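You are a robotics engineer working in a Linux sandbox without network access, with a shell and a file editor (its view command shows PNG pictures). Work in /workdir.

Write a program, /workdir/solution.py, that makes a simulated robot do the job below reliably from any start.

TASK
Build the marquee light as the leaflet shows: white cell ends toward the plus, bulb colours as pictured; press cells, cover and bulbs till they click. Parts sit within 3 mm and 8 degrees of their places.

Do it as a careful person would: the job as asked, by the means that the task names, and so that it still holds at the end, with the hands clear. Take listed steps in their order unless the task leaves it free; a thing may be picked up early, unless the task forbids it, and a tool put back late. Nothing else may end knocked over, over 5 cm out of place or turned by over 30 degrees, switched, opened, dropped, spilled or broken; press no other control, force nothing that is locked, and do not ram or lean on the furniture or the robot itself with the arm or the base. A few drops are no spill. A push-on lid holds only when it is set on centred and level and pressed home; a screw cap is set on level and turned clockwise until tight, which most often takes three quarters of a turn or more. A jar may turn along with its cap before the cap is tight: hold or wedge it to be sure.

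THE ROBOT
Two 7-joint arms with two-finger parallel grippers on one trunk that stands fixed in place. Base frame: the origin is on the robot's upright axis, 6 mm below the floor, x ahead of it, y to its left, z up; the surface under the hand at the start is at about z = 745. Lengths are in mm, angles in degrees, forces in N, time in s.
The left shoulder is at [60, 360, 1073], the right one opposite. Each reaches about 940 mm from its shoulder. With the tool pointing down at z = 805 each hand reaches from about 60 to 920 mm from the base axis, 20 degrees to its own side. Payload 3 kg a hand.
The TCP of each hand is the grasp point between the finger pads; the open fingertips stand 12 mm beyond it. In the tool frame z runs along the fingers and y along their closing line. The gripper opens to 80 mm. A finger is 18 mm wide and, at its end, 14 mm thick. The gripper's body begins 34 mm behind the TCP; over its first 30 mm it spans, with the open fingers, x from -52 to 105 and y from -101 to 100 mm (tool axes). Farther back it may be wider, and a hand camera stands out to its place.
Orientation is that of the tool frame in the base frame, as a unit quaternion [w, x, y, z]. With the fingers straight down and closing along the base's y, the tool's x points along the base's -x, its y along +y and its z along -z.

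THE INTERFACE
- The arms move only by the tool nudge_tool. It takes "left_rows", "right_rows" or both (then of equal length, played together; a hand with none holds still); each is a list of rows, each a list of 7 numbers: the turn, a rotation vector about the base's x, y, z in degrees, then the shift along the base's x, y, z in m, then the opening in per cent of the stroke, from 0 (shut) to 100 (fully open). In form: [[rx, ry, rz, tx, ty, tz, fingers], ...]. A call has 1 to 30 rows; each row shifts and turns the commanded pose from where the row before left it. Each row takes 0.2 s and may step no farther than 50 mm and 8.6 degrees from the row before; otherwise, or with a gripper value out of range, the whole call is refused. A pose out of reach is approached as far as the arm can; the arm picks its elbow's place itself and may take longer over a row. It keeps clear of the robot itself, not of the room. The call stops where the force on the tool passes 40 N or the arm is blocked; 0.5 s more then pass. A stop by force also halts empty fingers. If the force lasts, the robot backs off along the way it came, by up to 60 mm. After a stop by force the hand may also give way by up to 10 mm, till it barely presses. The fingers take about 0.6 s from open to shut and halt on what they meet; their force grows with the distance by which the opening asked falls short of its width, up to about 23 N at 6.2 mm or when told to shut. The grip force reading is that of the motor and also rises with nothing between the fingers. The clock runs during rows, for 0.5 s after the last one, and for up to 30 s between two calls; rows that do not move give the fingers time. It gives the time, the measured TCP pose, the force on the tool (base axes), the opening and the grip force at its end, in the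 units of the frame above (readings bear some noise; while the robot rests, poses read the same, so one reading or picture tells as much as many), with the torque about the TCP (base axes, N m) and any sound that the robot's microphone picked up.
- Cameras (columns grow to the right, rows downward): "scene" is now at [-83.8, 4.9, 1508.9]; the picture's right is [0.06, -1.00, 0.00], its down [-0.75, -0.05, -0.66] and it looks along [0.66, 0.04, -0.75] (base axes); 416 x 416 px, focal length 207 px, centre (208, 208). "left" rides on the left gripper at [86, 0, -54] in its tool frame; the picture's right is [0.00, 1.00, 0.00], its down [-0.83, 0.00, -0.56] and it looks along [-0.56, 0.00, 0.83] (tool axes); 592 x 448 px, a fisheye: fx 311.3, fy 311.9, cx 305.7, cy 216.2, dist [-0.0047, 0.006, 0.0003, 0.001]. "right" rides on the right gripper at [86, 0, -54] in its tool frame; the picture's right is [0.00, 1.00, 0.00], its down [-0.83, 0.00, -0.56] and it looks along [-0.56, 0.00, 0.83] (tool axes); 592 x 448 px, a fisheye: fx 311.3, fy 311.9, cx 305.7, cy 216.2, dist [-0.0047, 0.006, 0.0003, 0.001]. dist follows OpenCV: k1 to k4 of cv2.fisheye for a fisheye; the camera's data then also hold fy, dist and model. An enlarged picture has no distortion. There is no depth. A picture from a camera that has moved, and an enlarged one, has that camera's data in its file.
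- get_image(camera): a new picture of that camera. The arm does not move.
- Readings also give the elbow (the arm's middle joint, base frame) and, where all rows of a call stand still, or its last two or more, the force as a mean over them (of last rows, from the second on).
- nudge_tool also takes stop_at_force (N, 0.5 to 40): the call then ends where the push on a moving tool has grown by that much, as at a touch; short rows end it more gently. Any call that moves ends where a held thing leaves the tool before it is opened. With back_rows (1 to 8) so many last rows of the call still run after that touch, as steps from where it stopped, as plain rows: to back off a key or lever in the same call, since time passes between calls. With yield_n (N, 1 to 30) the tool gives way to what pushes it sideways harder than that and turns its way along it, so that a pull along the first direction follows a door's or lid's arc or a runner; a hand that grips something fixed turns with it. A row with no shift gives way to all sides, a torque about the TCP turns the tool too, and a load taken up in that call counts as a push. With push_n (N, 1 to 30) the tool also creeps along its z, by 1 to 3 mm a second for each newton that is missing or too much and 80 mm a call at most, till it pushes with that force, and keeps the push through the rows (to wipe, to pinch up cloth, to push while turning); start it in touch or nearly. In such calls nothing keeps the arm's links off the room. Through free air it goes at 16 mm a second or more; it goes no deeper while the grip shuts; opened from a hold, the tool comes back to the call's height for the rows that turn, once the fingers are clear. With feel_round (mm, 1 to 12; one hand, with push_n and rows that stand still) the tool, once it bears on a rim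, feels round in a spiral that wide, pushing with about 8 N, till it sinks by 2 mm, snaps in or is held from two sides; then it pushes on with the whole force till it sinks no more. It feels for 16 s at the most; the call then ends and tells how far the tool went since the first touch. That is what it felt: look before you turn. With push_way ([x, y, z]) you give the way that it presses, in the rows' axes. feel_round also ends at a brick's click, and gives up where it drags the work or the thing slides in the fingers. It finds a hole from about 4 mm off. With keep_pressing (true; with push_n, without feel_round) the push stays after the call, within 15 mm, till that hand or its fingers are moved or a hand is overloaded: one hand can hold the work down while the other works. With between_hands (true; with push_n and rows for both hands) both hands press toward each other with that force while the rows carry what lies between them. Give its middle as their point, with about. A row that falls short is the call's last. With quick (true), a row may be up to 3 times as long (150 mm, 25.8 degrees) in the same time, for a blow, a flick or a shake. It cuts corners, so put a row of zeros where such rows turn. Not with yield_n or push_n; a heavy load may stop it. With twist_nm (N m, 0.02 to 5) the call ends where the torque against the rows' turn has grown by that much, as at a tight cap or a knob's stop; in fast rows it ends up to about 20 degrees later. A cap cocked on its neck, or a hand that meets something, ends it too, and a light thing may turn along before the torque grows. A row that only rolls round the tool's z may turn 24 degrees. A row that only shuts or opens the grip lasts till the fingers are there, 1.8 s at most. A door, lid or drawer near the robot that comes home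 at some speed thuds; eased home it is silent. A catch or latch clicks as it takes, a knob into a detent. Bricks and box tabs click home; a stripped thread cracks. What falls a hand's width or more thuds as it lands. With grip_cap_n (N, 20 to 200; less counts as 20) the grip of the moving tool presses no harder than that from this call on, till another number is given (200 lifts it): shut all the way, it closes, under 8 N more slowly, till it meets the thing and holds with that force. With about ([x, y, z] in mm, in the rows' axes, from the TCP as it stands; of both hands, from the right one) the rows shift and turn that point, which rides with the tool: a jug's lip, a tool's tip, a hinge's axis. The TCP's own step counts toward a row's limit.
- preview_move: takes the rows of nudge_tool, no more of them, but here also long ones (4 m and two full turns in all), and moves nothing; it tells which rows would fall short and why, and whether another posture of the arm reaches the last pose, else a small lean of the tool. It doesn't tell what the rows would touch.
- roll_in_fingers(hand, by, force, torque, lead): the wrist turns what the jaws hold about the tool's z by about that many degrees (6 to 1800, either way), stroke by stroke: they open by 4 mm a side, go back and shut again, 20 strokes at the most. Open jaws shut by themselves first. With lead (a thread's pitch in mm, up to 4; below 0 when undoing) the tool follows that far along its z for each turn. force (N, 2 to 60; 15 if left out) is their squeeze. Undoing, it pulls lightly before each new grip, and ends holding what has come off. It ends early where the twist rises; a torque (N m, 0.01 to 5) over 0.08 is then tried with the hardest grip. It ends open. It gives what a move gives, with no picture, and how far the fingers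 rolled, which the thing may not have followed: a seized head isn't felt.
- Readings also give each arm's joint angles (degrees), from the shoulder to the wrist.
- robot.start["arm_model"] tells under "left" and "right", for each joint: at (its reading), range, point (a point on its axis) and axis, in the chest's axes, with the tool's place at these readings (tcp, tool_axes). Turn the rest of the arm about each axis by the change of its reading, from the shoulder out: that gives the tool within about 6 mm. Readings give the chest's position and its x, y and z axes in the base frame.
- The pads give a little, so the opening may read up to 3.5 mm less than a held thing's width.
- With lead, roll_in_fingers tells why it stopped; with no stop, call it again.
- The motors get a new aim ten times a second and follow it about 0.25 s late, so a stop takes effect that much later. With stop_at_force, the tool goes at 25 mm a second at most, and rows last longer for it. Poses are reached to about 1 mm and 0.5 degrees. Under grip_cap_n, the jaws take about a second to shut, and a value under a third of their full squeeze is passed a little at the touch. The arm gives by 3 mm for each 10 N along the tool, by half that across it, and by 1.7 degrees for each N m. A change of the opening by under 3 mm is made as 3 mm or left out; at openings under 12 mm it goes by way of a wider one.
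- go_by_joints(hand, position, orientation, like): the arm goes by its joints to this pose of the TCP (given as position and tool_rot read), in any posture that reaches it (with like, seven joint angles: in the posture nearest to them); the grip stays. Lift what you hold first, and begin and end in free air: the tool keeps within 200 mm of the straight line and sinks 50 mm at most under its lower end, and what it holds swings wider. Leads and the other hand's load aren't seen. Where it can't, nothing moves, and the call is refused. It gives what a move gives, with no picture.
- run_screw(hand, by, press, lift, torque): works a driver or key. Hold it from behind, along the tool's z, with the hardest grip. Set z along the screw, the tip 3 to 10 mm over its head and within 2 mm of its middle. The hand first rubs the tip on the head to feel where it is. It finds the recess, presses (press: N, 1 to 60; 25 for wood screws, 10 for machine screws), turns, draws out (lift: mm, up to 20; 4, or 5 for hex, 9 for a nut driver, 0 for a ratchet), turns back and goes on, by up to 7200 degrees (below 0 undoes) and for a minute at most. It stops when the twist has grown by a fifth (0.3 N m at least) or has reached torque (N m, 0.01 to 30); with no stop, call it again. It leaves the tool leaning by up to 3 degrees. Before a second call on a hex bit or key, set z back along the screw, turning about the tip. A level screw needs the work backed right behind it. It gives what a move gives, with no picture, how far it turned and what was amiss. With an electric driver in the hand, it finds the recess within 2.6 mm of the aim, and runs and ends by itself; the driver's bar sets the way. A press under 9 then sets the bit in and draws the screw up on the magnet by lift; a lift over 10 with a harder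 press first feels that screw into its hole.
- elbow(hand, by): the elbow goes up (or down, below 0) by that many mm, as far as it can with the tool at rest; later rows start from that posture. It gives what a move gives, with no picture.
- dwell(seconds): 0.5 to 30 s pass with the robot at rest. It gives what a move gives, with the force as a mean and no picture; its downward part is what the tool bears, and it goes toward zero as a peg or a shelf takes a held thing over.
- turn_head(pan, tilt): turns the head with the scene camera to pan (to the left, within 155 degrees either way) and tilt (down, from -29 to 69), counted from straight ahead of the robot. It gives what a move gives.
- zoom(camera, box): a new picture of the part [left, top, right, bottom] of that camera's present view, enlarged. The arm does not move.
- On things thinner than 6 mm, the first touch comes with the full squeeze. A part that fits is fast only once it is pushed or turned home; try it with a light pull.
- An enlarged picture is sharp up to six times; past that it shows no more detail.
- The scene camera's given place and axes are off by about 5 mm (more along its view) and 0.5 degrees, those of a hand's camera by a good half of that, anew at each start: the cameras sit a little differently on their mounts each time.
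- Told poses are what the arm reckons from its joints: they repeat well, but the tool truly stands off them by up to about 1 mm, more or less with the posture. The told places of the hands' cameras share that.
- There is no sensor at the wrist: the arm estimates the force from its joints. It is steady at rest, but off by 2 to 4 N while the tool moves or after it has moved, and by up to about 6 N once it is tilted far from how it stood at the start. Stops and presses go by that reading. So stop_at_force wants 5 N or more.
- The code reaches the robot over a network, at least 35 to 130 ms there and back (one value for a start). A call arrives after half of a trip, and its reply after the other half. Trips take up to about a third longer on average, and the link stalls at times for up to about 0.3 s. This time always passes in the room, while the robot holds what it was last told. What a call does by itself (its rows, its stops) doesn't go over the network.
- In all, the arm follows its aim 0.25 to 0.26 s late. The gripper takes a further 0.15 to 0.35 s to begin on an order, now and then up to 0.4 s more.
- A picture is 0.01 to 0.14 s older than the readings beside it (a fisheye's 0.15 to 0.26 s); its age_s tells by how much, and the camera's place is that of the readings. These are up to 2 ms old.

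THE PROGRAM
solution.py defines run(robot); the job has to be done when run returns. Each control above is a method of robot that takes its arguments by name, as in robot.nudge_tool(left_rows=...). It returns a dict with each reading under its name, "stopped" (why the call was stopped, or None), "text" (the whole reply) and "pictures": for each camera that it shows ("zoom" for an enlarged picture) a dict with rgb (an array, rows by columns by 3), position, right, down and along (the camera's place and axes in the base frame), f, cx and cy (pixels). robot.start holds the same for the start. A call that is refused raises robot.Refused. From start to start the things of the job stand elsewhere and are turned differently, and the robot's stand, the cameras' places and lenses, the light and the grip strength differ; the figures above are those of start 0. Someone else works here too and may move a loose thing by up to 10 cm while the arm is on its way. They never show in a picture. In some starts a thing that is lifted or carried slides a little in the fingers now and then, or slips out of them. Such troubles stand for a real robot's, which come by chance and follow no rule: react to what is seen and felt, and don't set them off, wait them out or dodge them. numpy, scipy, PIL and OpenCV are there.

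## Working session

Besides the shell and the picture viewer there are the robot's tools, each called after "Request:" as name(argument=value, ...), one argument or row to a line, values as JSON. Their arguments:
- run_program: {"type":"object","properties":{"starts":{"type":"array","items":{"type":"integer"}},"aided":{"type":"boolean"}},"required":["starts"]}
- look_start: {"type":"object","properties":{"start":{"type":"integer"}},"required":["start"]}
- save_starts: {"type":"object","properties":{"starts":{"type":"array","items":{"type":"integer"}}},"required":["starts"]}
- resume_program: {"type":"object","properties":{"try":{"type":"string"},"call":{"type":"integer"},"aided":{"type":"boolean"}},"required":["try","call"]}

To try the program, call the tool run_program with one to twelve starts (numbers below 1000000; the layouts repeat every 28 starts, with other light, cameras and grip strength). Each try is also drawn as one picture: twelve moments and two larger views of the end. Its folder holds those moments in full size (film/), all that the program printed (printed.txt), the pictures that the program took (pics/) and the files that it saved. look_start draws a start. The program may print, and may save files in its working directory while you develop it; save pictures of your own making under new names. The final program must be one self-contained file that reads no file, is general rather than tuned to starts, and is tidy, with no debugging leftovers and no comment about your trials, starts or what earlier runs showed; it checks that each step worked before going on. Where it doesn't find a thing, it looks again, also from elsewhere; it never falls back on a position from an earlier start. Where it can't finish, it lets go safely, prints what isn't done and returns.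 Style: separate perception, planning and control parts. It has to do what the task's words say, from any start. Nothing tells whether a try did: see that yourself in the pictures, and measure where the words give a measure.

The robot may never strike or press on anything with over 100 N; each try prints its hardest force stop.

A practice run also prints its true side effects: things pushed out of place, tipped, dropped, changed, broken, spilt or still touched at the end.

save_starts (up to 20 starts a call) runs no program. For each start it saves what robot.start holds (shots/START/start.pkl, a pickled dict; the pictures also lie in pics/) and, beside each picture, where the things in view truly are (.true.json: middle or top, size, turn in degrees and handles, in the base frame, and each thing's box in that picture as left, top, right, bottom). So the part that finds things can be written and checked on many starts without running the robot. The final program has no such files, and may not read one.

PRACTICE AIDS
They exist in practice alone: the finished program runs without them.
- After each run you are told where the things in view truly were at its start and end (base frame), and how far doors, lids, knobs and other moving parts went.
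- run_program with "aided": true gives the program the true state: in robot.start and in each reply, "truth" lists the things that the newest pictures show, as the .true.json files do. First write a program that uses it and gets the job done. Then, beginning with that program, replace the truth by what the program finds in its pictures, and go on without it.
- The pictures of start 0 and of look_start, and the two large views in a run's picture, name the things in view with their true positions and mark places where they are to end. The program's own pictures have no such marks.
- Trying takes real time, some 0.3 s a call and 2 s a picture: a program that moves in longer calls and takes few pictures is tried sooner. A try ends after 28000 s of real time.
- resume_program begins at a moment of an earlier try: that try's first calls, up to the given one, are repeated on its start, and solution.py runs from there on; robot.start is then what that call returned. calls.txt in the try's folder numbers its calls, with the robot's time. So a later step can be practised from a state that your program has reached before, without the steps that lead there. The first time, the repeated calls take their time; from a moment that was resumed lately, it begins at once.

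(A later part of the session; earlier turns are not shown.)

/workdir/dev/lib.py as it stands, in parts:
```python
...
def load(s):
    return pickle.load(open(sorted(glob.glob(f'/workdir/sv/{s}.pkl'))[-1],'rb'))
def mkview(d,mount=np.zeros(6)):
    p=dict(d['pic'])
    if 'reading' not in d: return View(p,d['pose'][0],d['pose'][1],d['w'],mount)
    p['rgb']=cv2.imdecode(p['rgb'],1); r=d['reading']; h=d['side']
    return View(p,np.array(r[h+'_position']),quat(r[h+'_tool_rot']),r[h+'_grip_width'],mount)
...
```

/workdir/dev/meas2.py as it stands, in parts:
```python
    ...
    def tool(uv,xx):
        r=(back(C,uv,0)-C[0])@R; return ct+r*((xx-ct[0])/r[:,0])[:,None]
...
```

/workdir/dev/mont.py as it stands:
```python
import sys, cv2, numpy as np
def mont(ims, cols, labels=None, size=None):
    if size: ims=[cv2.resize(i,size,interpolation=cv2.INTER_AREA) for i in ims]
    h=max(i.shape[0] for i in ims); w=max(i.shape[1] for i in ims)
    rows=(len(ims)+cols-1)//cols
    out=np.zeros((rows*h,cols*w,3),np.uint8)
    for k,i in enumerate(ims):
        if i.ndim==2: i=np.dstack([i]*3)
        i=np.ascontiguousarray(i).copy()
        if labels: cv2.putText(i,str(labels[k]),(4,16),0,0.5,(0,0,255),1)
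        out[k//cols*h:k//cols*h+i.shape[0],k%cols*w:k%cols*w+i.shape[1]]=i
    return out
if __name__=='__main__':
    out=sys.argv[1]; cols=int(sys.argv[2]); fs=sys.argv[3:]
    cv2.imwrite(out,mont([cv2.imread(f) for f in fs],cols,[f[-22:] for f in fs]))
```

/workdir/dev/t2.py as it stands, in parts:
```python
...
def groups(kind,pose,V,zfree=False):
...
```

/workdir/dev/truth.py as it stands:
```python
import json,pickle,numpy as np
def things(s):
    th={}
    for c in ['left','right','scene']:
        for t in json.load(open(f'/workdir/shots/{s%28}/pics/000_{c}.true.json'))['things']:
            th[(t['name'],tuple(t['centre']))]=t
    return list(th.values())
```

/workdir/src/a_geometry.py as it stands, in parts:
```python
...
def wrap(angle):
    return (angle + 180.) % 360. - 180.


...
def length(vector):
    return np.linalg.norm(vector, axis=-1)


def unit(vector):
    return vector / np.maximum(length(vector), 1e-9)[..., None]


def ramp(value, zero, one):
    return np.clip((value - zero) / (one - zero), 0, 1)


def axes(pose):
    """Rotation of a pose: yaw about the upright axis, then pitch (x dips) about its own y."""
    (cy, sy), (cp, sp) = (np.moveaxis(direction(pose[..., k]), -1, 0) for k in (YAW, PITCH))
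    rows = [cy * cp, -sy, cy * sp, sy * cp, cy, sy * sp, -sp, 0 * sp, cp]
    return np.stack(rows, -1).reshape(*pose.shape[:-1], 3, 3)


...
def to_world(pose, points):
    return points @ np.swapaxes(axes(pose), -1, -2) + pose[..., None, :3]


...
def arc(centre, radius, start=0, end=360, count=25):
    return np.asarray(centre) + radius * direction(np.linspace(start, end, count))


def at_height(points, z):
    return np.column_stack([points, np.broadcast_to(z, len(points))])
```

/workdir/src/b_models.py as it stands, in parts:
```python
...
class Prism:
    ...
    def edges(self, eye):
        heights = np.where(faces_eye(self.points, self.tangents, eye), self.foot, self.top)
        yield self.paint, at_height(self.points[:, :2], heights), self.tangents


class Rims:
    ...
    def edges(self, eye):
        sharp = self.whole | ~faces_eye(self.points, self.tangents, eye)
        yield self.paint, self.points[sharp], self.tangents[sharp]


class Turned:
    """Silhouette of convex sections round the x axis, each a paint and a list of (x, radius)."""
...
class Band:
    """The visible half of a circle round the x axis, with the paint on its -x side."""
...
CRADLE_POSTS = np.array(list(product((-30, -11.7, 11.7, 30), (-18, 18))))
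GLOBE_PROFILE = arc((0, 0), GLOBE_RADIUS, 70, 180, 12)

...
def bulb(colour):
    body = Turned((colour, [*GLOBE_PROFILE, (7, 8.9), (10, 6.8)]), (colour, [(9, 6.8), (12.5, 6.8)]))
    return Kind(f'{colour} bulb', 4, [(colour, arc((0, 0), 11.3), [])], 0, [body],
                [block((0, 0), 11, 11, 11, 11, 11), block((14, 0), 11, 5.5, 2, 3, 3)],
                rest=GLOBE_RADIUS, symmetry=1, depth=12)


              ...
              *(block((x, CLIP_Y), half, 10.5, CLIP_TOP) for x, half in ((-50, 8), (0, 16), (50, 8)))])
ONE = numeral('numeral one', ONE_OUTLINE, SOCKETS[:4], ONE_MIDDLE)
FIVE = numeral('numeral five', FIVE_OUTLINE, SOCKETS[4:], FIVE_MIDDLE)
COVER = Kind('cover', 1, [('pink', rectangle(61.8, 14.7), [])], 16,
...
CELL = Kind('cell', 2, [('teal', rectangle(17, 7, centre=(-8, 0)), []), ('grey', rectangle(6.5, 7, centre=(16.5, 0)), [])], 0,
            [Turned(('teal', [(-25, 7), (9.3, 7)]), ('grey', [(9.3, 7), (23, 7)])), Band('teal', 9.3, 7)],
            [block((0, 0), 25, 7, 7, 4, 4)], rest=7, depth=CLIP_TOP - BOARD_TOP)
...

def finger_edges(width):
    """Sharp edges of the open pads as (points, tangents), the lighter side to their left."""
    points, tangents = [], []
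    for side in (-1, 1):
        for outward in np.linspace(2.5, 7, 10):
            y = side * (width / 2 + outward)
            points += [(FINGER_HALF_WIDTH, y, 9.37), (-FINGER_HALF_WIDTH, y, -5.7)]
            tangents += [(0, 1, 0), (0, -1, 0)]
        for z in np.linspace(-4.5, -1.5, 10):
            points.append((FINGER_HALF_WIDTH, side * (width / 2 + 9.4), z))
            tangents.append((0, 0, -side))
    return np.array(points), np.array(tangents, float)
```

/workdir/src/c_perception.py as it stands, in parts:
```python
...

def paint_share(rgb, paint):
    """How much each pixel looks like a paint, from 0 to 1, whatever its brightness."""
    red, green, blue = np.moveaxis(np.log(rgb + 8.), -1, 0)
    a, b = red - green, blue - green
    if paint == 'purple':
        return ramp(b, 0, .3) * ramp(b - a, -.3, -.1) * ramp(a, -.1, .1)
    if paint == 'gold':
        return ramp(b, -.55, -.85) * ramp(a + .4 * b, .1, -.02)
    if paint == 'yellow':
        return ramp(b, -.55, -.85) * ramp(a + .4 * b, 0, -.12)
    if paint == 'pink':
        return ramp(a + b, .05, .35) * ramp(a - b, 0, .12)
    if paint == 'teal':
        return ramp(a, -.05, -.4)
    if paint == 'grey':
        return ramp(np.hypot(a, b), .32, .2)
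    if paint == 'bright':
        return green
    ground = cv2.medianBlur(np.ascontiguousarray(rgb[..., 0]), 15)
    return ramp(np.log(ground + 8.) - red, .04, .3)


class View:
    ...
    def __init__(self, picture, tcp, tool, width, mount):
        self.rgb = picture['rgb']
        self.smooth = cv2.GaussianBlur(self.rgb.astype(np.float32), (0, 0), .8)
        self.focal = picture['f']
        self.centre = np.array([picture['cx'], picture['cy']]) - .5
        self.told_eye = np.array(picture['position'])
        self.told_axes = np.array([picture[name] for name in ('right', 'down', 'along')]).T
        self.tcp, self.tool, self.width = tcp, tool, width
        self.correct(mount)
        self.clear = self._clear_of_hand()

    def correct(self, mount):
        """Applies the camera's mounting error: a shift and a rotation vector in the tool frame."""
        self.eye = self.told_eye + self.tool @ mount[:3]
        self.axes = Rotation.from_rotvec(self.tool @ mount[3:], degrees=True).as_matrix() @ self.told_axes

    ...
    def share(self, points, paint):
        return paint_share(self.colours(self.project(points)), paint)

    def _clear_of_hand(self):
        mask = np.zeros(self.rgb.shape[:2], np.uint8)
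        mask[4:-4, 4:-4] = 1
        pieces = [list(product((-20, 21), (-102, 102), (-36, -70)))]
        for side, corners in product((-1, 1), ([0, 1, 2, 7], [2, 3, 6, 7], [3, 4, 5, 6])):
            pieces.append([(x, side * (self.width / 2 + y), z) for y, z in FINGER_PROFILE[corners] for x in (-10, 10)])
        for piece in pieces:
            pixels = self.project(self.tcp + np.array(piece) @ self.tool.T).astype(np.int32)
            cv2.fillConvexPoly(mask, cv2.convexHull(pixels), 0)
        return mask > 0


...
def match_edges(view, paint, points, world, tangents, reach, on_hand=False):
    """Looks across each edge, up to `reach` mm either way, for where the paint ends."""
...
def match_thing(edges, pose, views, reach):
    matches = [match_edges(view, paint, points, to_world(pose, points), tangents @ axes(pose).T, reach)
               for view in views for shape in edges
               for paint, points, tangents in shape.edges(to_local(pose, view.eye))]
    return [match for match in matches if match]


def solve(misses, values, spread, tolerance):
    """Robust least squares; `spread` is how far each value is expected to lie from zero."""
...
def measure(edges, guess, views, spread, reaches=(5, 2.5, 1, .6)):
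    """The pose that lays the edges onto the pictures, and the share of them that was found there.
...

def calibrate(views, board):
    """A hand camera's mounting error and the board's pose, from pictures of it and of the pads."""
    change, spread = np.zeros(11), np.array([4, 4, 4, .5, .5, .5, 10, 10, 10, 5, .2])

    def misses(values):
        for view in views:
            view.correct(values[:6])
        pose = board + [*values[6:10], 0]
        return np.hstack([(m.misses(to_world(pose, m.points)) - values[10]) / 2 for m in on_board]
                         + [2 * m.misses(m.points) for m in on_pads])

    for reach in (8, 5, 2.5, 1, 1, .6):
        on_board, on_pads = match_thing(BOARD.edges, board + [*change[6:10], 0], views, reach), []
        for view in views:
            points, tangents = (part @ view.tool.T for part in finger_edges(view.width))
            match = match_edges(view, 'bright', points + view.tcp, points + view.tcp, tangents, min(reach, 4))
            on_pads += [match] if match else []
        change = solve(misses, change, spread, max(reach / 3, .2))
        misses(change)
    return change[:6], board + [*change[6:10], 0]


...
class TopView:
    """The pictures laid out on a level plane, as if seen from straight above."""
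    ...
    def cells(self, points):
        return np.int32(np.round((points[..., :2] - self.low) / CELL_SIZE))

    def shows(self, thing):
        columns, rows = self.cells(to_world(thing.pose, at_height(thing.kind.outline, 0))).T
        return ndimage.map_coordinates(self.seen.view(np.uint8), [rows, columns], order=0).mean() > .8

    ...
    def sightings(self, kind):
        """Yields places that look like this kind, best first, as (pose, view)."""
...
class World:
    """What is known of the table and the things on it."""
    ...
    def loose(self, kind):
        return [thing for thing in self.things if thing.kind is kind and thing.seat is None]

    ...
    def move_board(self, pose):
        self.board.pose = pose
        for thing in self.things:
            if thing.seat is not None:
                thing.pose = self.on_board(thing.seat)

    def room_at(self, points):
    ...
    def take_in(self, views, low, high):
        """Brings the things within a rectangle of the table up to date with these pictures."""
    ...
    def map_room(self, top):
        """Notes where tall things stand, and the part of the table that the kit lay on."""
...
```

```bash
cd /workdir/dev && cat > ed.py <<'E'
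import re,glob
def sub(mod,old,new,count=1):
    f=glob.glob(f'/workdir/src/{mod}_*.py')[0]; s=open(f).read()
    assert s.count(old)>=1 and (count==0 or s.count(old)==count),(mod,s.count(old),old[:70]); open(f,'w').write(s.replace(old,new))
def put(mod,text):
    """replace the def/class whose header starts `text`"""
    f=glob.glob(f'/workdir/src/{mod}_*.py')[0]; s=open(f).read(); text=text.strip('\n')
    ind,head=re.match(r'( *)((?:def|class) \w+)',text).groups()
    ms=list(re.finditer(r'^'+ind+head+r'\b.*\n(?:(?:'+ind+r' .*)?\n)*',s,re.M)); assert len(ms)==1,(head,len(ms)); m=ms[0]
    tail=len(m.group())-len(m.group().rstrip('\n')); open(f,'w').write(s[:m.start()]+text+'\n'*tail+s[m.end():])
E
python3 - <<'E'
from ed import *
sub('b',"GLOBE_PROFILE = arc((0, 0), GLOBE_RADIUS, 70, 180, 12)","GLOBE_PROFILE = [(-11.1, 0), (-10.8, 2.8), (-9.5, 6.6), (-7.5, 8.9), (-4, 10.7), (0, 11.1), (3, 10.9), (6, 10), (10, 7.6)]")
sub('b',"Turned((colour, [*GLOBE_PROFILE, (7, 8.9), (10, 6.8)]), (colour, [(9, 6.8), (12.5, 6.8)]))","Turned((colour, GLOBE_PROFILE), (colour, [(9, 7.2), (12.2, 7.2)]), (None, [(12, 4.5), (24, 4.5)]))")
sub('b',"[(-25, 7), (9.3, 7)]), ('grey', [(9.3, 7), (23, 7)])), Band('teal', 9.3, 7)","[(-24.7, 6.8), (9, 6.8)]), ('grey', [(9, 7), (23.3, 7)])), Band('teal', 9, 7)")
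put('b','''
def finger_edges(width):
    """Sharp edges of the open pads as (points, tangents), the lighter side to their left."""
    points, tangents = [], []
    for side, ends in product((-1, 1), PAD_EDGES):
        start, end = (ends + [0, width / 2, 0]) * [1, side, 1]
        points += list(np.linspace(start, end, 10))
        tangents += [side * unit(end - start)] * 10
    return np.array(points), np.array(tangents)
''')
sub('b',"\n\n\ndef finger_edges","""
PAD_EDGES = np.array([[(8.7, 2, 9.3), (8.7, 7, 9.3)], [(8.7, 9.55, 7), (8.7, 9.55, -4)],
                      [(7, 8.35, -5.7), (-7, 8.35, -5.7)], [(-8.65, 7, -5.7), (-8.65, 2, -5.7)]])


def finger_edges""")
put('c','''
def calibrate(views, board, pad_weight=2):
    """A hand camera's mounting error and the board's pose, from pictures of it and of the pads.

    The first view has to show both pads.
    """
    change, spread = np.zeros(11), np.array([4, 4, 4, .5, .5, .5, 10, 10, 10, 5, .2])
    change[:3] = camera_shift(views[0])

    def misses(values):
        for view in views:
            view.correct(values[:6])
        pose = board + [*values[6:10], 0]
        return np.hstack([(m.misses(to_world(pose, m.points)) - values[10]) / 2 for m in on_board]
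                         + [pad_weight * m.misses(m.points) for m in on_pads if m])

    for reach in (10, 6, 3, 1, 1, .6):
        on_pads = []
        for view in views:
            view.correct(change[:6])
            points, tangents = view.pad_edges()
            on_pads.append(match_edges(view, 'bright', points, points, tangents, 1, on_hand=True))
        on_board = match_thing(BOARD.edges[:1 if reach > 5 else None], board + [*change[6:10], 0], views, reach)
        change = solve(misses, change, spread, max(reach / 3, .2))
    return change[:6], board + [*change[6:10], 0]
''')
sub('c','def calibrate(','''def camera_shift(view):
    """The shift of a hand's camera that lays the pads' edges best onto its picture."""
    points, tangents = view.pad_edges()
    outward = .6 * unit(np.cross(view.eye - points, tangents))
    across = np.arange(-7, 7.1, .5)
    shifts = np.array(list(product(across, across, np.arange(-12, 12.1, 1.5)))) @ view.axes.T
    light, dark = (view.share(points + side * outward - shifts[:, None], 'bright') for side in (1, -1))
    return shifts[np.clip(light - dark, 0, .8).sum(1).argmax()] @ view.tool


def calibrate(''')
sub('c',"    def _clear_of_hand","""    def pad_edges(self):
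        points, tangents = finger_edges(self.width)
        return self.tcp + points @ self.tool.T, tangents @ self.tool.T

    def _clear_of_hand""")
sub('c',"""        for thing in self.things:
            if thing.seat is not None and thing.kind is not CELL:
                self.fitted_mask = None
""","")
E
cat > t4.py <<'E'
from lib import *
from truth import things as true_things
def build(s,verbose=True):
    L=load(s); D=L['data']; t0=time.time(); T=true_things(s); B=np.array(T[0]['centre']); M={}; P={}; extra={}
    for h in ('left','right'):
        V=[mkview(d) for d in D[::-1] if d['side']==h and d['tag'] in('board','fingers')]
        pose,_=next(TopView(V[-1:],B[:2]-230,B[:2]+230,761).sightings(BOARD)); pose[2]-=16
        M[h],P[h]=calibrate(V,pose); extra[h]=np.r_[calibrate([mkview(d) for d in D[::-1] if d['side']==h and d['tag'] in('board','fingers','look')],pose,.001)[0]-M[h]]
        if verbose>1: print(h,M[h],P[h],measure(BOARD.edges,P[h],V[1:],(1,1,1,1,.01),(1,))[1],extra[h])
    W=World(P['left']); V=[mkview(d,M[d['side']]) for d in D if d['tag']=='survey']; t1=time.time()
    top=W.take_in(V,B[:2]-[420,750],B[:2]+[450,750]); W.map_room(top)
    err=[]
    for t in T[1:]:
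        n=t['name'].replace('globe ','').replace('gold ','').replace('light ',''); c=[x for x in W.things if x.kind.name==n]
        if not c: err.append(n+' none'); continue
        off={'numeral one':(-11,0,6),'numeral five':(8,22,6)}.get(n,(6.5,0,0) if 'bulb' in n else (0,0,0))
        x=min(c,key=lambda x:length(x.pose[:2]-t['centre'][:2])); e=to_world(x.pose,np.array([off]))[0]-t['centre']; dy=wrap(x.pose[3]-t['yaw'])
        if abs(e).max()>2.5 or abs(dy)>15 and t['tilt']!=0: err.append(f"{n} {t['centre']} {e.round(0)} {dy:.0f} tilt {t['tilt']}")
    cnt={k.name:len(W.loose(k)) for k in PARTS+[RACK,CRADLE] if len(W.loose(k))!=k.count}
    if verbose: print(s,'z %.1f %.1f'%tuple(P[h][2]-B[2]+15 for h in P),cnt,err,'min %.2f %.2f'%(min(t.score for t in W.things if t.kind in PARTS),min(t.support for t in W.things if t.kind in PARTS)),[round(t.score,2) for t in W.things if t.kind in(RACK,CRADLE)],'%.1fs'%(time.time()-t1))
    im=np.ascontiguousarray(top.rgb[...,::-1]); im[W.room==0]=im[W.room==0]//2+np.uint8([0,0,100])
    for t in W.things:
        for _,o,_ in t.kind.patches: cv2.polylines(im,[top.cells(to_world(t.pose*[1,1,1,1,0],at_height(o,0)))],True,(0,255,0))
        cv2.polylines(im,[top.cells(to_world(t.pose,np.array([[0,0,0],[24,0,0]])))],False,(255,0,0))
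    cv2.imwrite(f'../sv/{s}.png',im.transpose(1,0,2)[::-1,::-1])
    pickle.dump(dict(M=M,things=[(t.kind.name,t.pose) for t in W.things],room=W.room.astype(np.float32),origin=W.room_origin,area=W.area,start=L['start'],extra=extra),open(f'../sv/w{s}.pk','wb'))
if __name__=='__main__':
    for s in sys.argv[2:]: build(int(s),int(sys.argv[1]))
E
python3 t4.py 2 28 30 32 50; python3 mont.py ../v/a.png 2 ../sv/{28,30,32,50}.png
```

```text
left [-1.07 -1.53  0.43  0.16  0.17  0.18] [729.34  96.41 741.99 353.62   0.  ] 0.9912461380020597 [-0.15 -0.28 -0.87 -0.04  0.05  0.04]
right [ 1.91  1.65 -3.21  0.27 -0.22  0.06] [729.2   97.24 742.7  353.51   0.  ] 0.9889447236180905 [-0.31 -0.13  0.17 -0.01  0.05  0.02]
28 z -3.0 -2.3 {'numeral five': 0} ['numeral one [646.0, 433.0, 751.0] [ 1. -1. -3.] 0 tilt 0', 'numeral five none', 'pink bulb [840.0, -155.0, 755.0] [ 3. -1. -4.] -0 tilt 74', 'yellow bulb [787.0, -144.0, 755.0] [ 2. -1. -4.] -35 tilt 74', 'teal bulb [641.0, -310.0, 755.0] [ 1. -1. -4.] 0 tilt 74', 'pink bulb [689.0, -349.0, 755.0] [ 0. -1. -4.] -36 tilt 74', 'yellow bulb [805.0, -220.0, 755.0] [ 0. -0. -4.] -3 tilt 74', 'teal bulb [539.0, -323.0, 755.0] [ 0. -0. -4.] -1 tilt 74', 'pink bulb [563.0, -61.0, 755.0] [ 0. -1. -4.] 0 tilt 74', 'yellow bulb [814.0, -331.0, 755.0] [ 1. -1. -4.] 1 tilt 74', 'teal bulb [563.0, 127.0, 755.0] [ 1. -1. -4.] 1 tilt 74', 'pink bulb [465.0, -314.0, 755.0] [-0. -1. -4.] 1 tilt 74', 'yellow bulb [524.0, 76.0, 755.0] [ 0. -0. -4.] -1 tilt 74', 'teal bulb [540.0, -253.0, 755.0] [ 1. -0. -4.] 0 tilt 74', 'cell [423.0, -13.0, 753.0] [ 1. -0. -3.] -1 tilt 69'] min 0.47 0.72 [0.79, 0.33] 7.3s
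left [-2.    2.18  0.46  0.07  0.41 -0.27] [648.5  193.02 743.66  87.58   0.  ] 0.99 [ 0.43  0.92  0.78  0.1  -0.1   0.24]
right [-2.43 -0.48  5.35  0.22  0.19  0.06] [648.61 193.65 741.84  87.27   0.  ] 0.9770875763747454 [ 0.48  0.68 -0.17  0.07 -0.06 -0.07]
30 z -5.3 -7.2 {'numeral one': 0} ['numeral one none', 'numeral five [568.0, 418.0, 755.0] [-2.  1. -5.] 0 tilt 0', 'pink bulb [693.0, -256.0, 758.0] [-1. -0. -5.] -34 tilt 74', 'yellow bulb [800.0, 116.0, 758.0] [-1.  1. -5.] 3 tilt 74', 'teal bulb [532.0, -151.0, 758.0] [-1.  0. -5.] -36 tilt 74', 'pink bulb [636.0, -234.0, 758.0] [-1.  1. -5.] -36 tilt 74', 'yellow bulb [913.0, -99.0, 758.0] [-6. -8. -5.] -83 tilt 74', 'teal bulb [410.0, -92.0, 758.0] [-0. -1. -5.] -37 tilt 74', 'pink bulb [844.0, -193.0, 758.0] [-8. -6. -5.] -145 tilt 74', 'yellow bulb [448.0, 35.0, 758.0] [-1.  0. -5.] -1 tilt 74', 'teal bulb [466.0, -172.0, 758.0] [-2. -0. -5.] -0 tilt 74', 'pink bulb [783.0, -174.0, 758.0] [-1.  0. -5.] -1 tilt 74', 'yellow bulb [787.0, 26.0, 758.0] [ 0.  1. -5.] 1 tilt 74', 'teal bulb [472.0, 101.0, 758.0] [-2.  0. -5.] -3 tilt 74', 'cell [827.0, -112.0, 756.0] [-1. -0. -5.] -2 tilt 0'] min 0.43 0.63 [0.85, 0.32] 6.9sTraceback (most recent call last):
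  File "/workdir/dev/t4.py", line 28, in <module>
    for s in sys.argv[2:]: build(int(s),int(sys.argv[1]))
                           ~~~~~^^^^^^^^^^^^^^^^^^^^^^^^^
  File "/workdir/dev/t4.py", line 7, in build
    pose,_=next(TopView(V[-1:],B[:2]-230,B[:2]+230,761).sightings(BOARD)); pose[2]-=16
           ~~~~^^^^^^^^^^^^^^^^^^^^^^^^^^^^^^^^^^^^^^^^^^^^^^^^^^^^^^^^^^
StopIteration
[ WARN:0@0.024] global loadsave.cpp:275 findDecoder imread_('../sv/32.png'): can't open/read file: check file path/integrity
[ WARN:0@0.024] global loadsave.cpp:275 findDecoder imread_('../sv/50.png'): can't open/read file: check file path/integrity
Traceback (most recent call last):
  File "/workdir/dev/mont.py", line 15, in <module>
    cv2.imwrite(out,mont([cv2.imread(f) for f in fs],cols,[f[-22:] for f in fs]))
                    ~~~~^^^^^^^^^^^^^^^^^^^^^^^^^^^^^^^^^^^^^^^^^^^^^^^^^^^^^^^^
  File "/workdir/dev/mont.py", line 4, in mont
    h=max(i.shape[0] for i in ims); w=max(i.shape[1] for i in ims)
  File "/workdir/dev/mont.py", line 4, in <genexpr>
    h=max(i.shape[0] for i in ims); w=max(i.shape[1] for i in ims)
          ^^^^^^^
AttributeError: 'NoneType' object has no attribute 'shape'
```

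View /workdir/v/a.png

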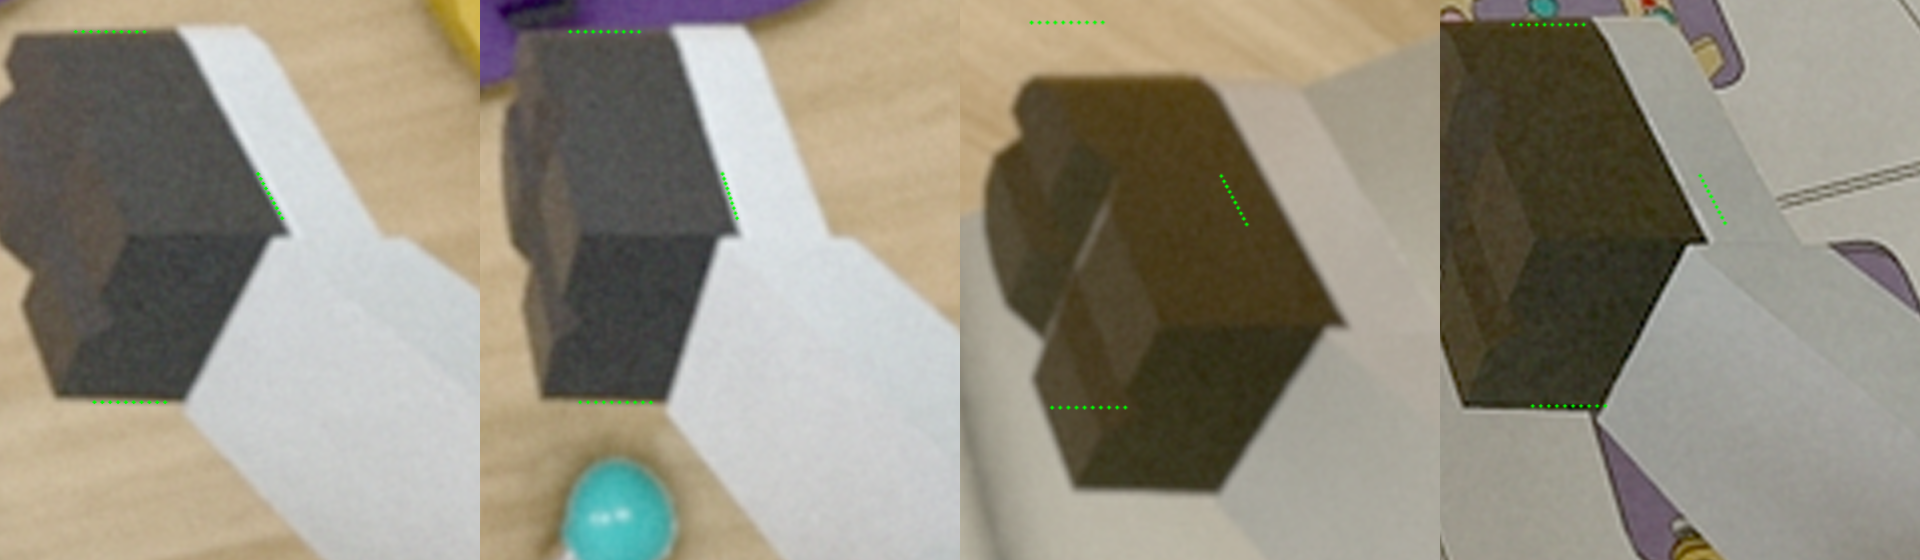

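```bash
cd /workdir/dev && sed -i "s/T=true_things(s);/T=L['truth'];/; s/if abs(e).max()>2.5 or abs(dy)>15 and t\['tilt'\]!=0:/if abs(e).max()>3.5 or abs(dy)>8 and 'bulb' not in n:/" t4.py && cat > t5.py <<'E'
from lib import *
ims=[]
for s,h,tag,k in ((28,'left','survey',2),(30,'left','survey',0),(32,'left','board',0),(32,'right','board',0),(30,'right','survey',2)):
    v=[mkview(d) for d in load(s)['data'] if d['side']==h and d['tag']==tag][k]
    col={'purple':(255,0,120),'gold':(0,100,150),'yellow':(0,150,100),'pink':(120,0,255),'teal':(150,200,0),'grey':(90,90,90)}
    ims.append(np.vstack([v.rgb[...,::-1],np.uint8(np.clip(sum(paint_share(v.smooth,p)[...,None]*c for p,c in col.items()),0,255))]))
cv2.imwrite('../v/a.png',mont(ims,5,size=(330,660)))
E
python3 t5.py
```

```text
Traceback (most recent call last):
  File "/workdir/dev/t5.py", line 4, in <module>
    v=[mkview(d) for d in load(s)['data'] if d['side']==h and d['tag']==tag][k]
      ~~~~~~~~~~~~~~~~~~~~~~~~~~~~~~~~~~~~~~~~~~~~~~~~~~~~~~~~~~~~~~~~~~~~~~^^^
IndexError: list index out of range
```

View /workdir/v/a.png

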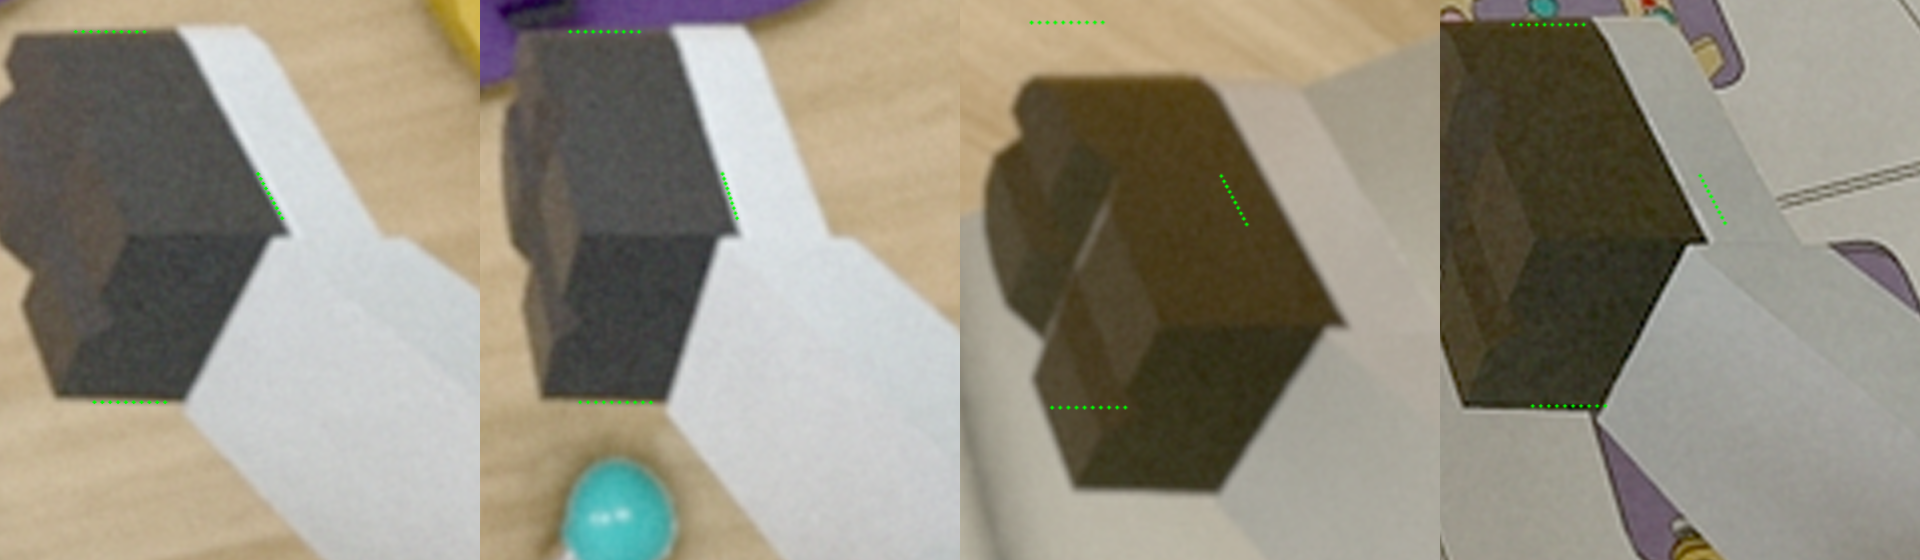

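```bash
cd /workdir/dev && sed -i "s/(30,'right','survey',2)/(30,'right','survey',1)/" t5.py && python3 t5.py
```

```text
(no output)
```

View /workdir/v/a.png

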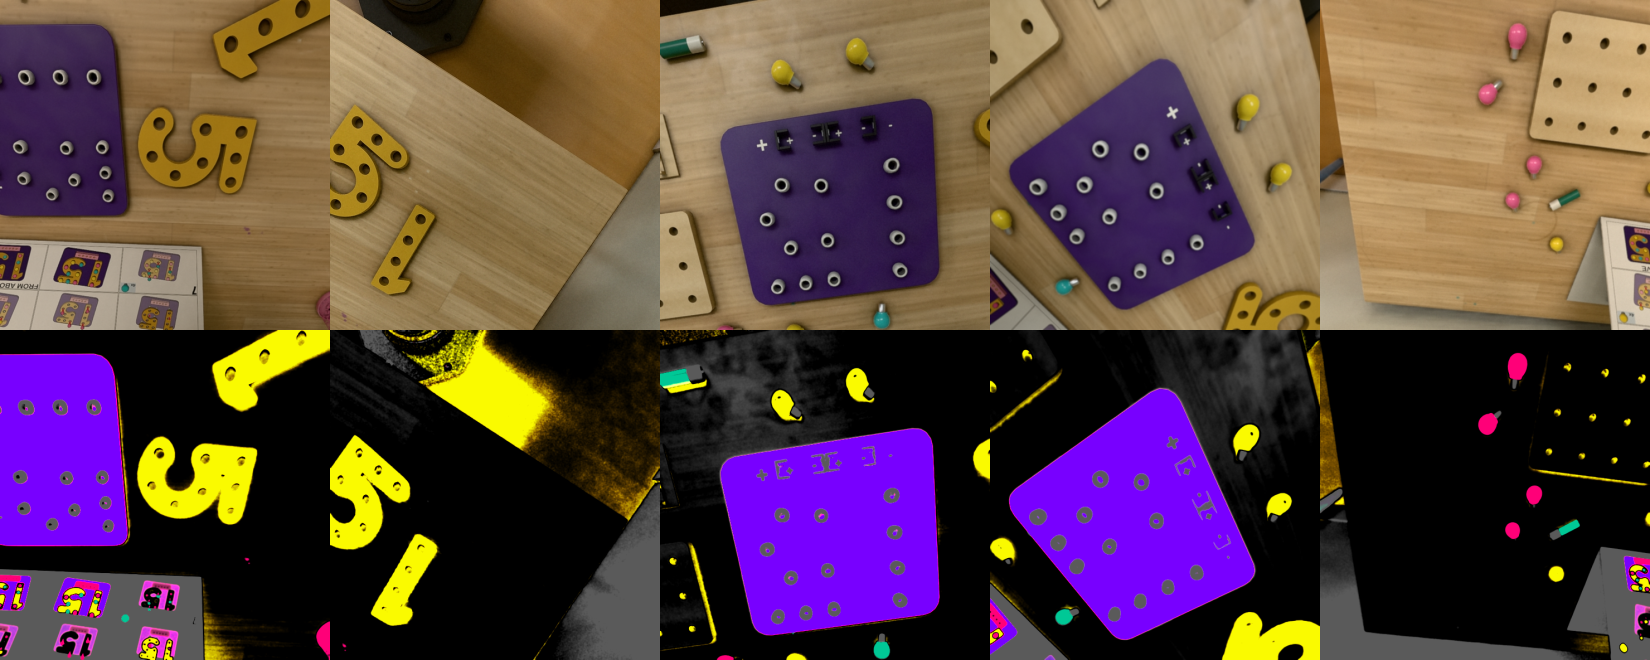

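```bash
cd /workdir/dev && python3 - <<'E'
from ed import *
put('c','''
def paint_share(rgb, paint):
    """How much each pixel looks like a paint, from 0 to 1; 'bright' is its log brightness."""
    if paint == 'bright':
        return np.log(rgb[..., 1] + 8.)
    if paint == 'shade':
        red = np.ascontiguousarray(rgb[..., 0])
        return ramp(np.log((cv2.medianBlur(red, 15) + 8.) / (red + 8.)), .04, .3)
    if paint in ('gold', 'yellow'):
        a, b = chroma(rgb, 40.)
        return ramp(b, -.45, -.68) * ramp(a + .4 * b, .14, .04)
    a, b = chroma(rgb)
    if paint == 'purple':
        return ramp(b, 0, .3) * ramp(b - a, -.3, -.1) * ramp(a, -.1, .1)
    if paint == 'pink':
        return ramp(a + b, .05, .35) * ramp(a - b, 0, .12)
    if paint == 'teal':
        return ramp(a, -.05, -.4)
    return ramp(np.hypot(a, b), .32, .2)
''')
sub('c','def paint_share(','''def chroma(rgb, dark=8.):
    """Log ratios of red and of blue to green; they fade out at levels under `dark`."""
    red, green, blue = np.moveaxis(np.log(rgb + np.float32(dark)), -1, 0)
    return red - green, blue - green


def balanced(rgb):
    """Evens out a camera's colour cast by the wood of the table, as far as that shows."""
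    sample = rgb[::6, ::6]
    a, b = chroma(sample)
    wood = (a > .08) & (a < .35) & (b < -.18) & (b > -.6) & (sample[..., 1] > 70) & (sample[..., 0] < 250)
    if wood.mean() < .25:
        return rgb
    return np.minimum(rgb * np.exp(np.float32([.18 - np.median(a[wood]), 0, -.35 - np.median(b[wood])])), 255)


def paint_share(''')
sub('c',"cv2.GaussianBlur(self.rgb.astype(np.float32), (0, 0), .8)","balanced(cv2.GaussianBlur(self.rgb.astype(np.float32), (0, 0), .8))")
E
python3 t4.py 2 28 30 32 50 && python3 mont.py ../v/a.png 2 ../sv/{28,30,32,50}.png
```

```text
left [-1.06 -1.53  0.43  0.16  0.17  0.18] [729.34  96.41 741.99 353.62   0.  ] 0.9912461380020597 [-0.16 -0.29 -0.87 -0.04  0.05  0.04]
right [ 1.91  1.65 -3.21  0.27 -0.22  0.06] [729.2   97.24 742.7  353.51   0.  ] 0.9899497487437185 [-0.31 -0.14  0.21 -0.01  0.05  0.02]
28 z -1.0 -0.3 {} [] min 0.67 0.84 [0.79, 0.33] 7.0s
left [-2.    2.18  0.46  0.07  0.41 -0.28] [648.5  193.02 743.66  87.58   0.  ] 0.99 [ 0.44  0.93  0.82  0.1  -0.11  0.24]
right [-2.44 -0.47  5.36  0.22  0.19  0.06] [648.63 193.65 741.8   87.26   0.  ] 0.9765784114052953 [ 0.51  0.69 -0.28  0.07 -0.07 -0.07]
30 z -0.3 -2.2 {} ['yellow bulb [913.0, -99.0, 753.0] [-6. -8. -0.] -81 tilt 74'] min 0.66 0.72 [0.86, 0.32] 6.8s
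left [-3.65 -0.32  6.56  0.21  0.2  -0.44] [595.37 144.48 733.64 255.42   0.  ] 0.9553264604810997 [ 2.39  1.07 -7.39  0.06  0.06  0.32]
right [-0.2  -0.56  5.77 -0.08  0.06  0.13] [596.22 144.31 734.32 255.14   0.  ] 0.9900842835894893 [ 0.56 -0.18 -1.03 -0.05 -0.08  0.15]
32 z -1.4 -0.7 {} [] min 0.63 0.75 [0.76, 0.28] 7.1s
left [-1.62 -1.22  5.7   0.06  0.05 -0.05] [677.43 -61.28 745.56  73.21   0.  ] 0.9881013967925505 [ 0.53  0.09 -3.08  0.04 -0.05 -0.08]
right [-0.86 -1.7   2.85  0.26 -0.18  0.25] [677.55 -61.49 745.7   73.03   0.  ] 0.9825462012320328 [-0.38 -0.56 -1.11 -0.07  0.1  -0.05]
50 z -0.4 -0.3 {} [] min 0.61 0.77 [0.87, 0.29] 6.5s
```

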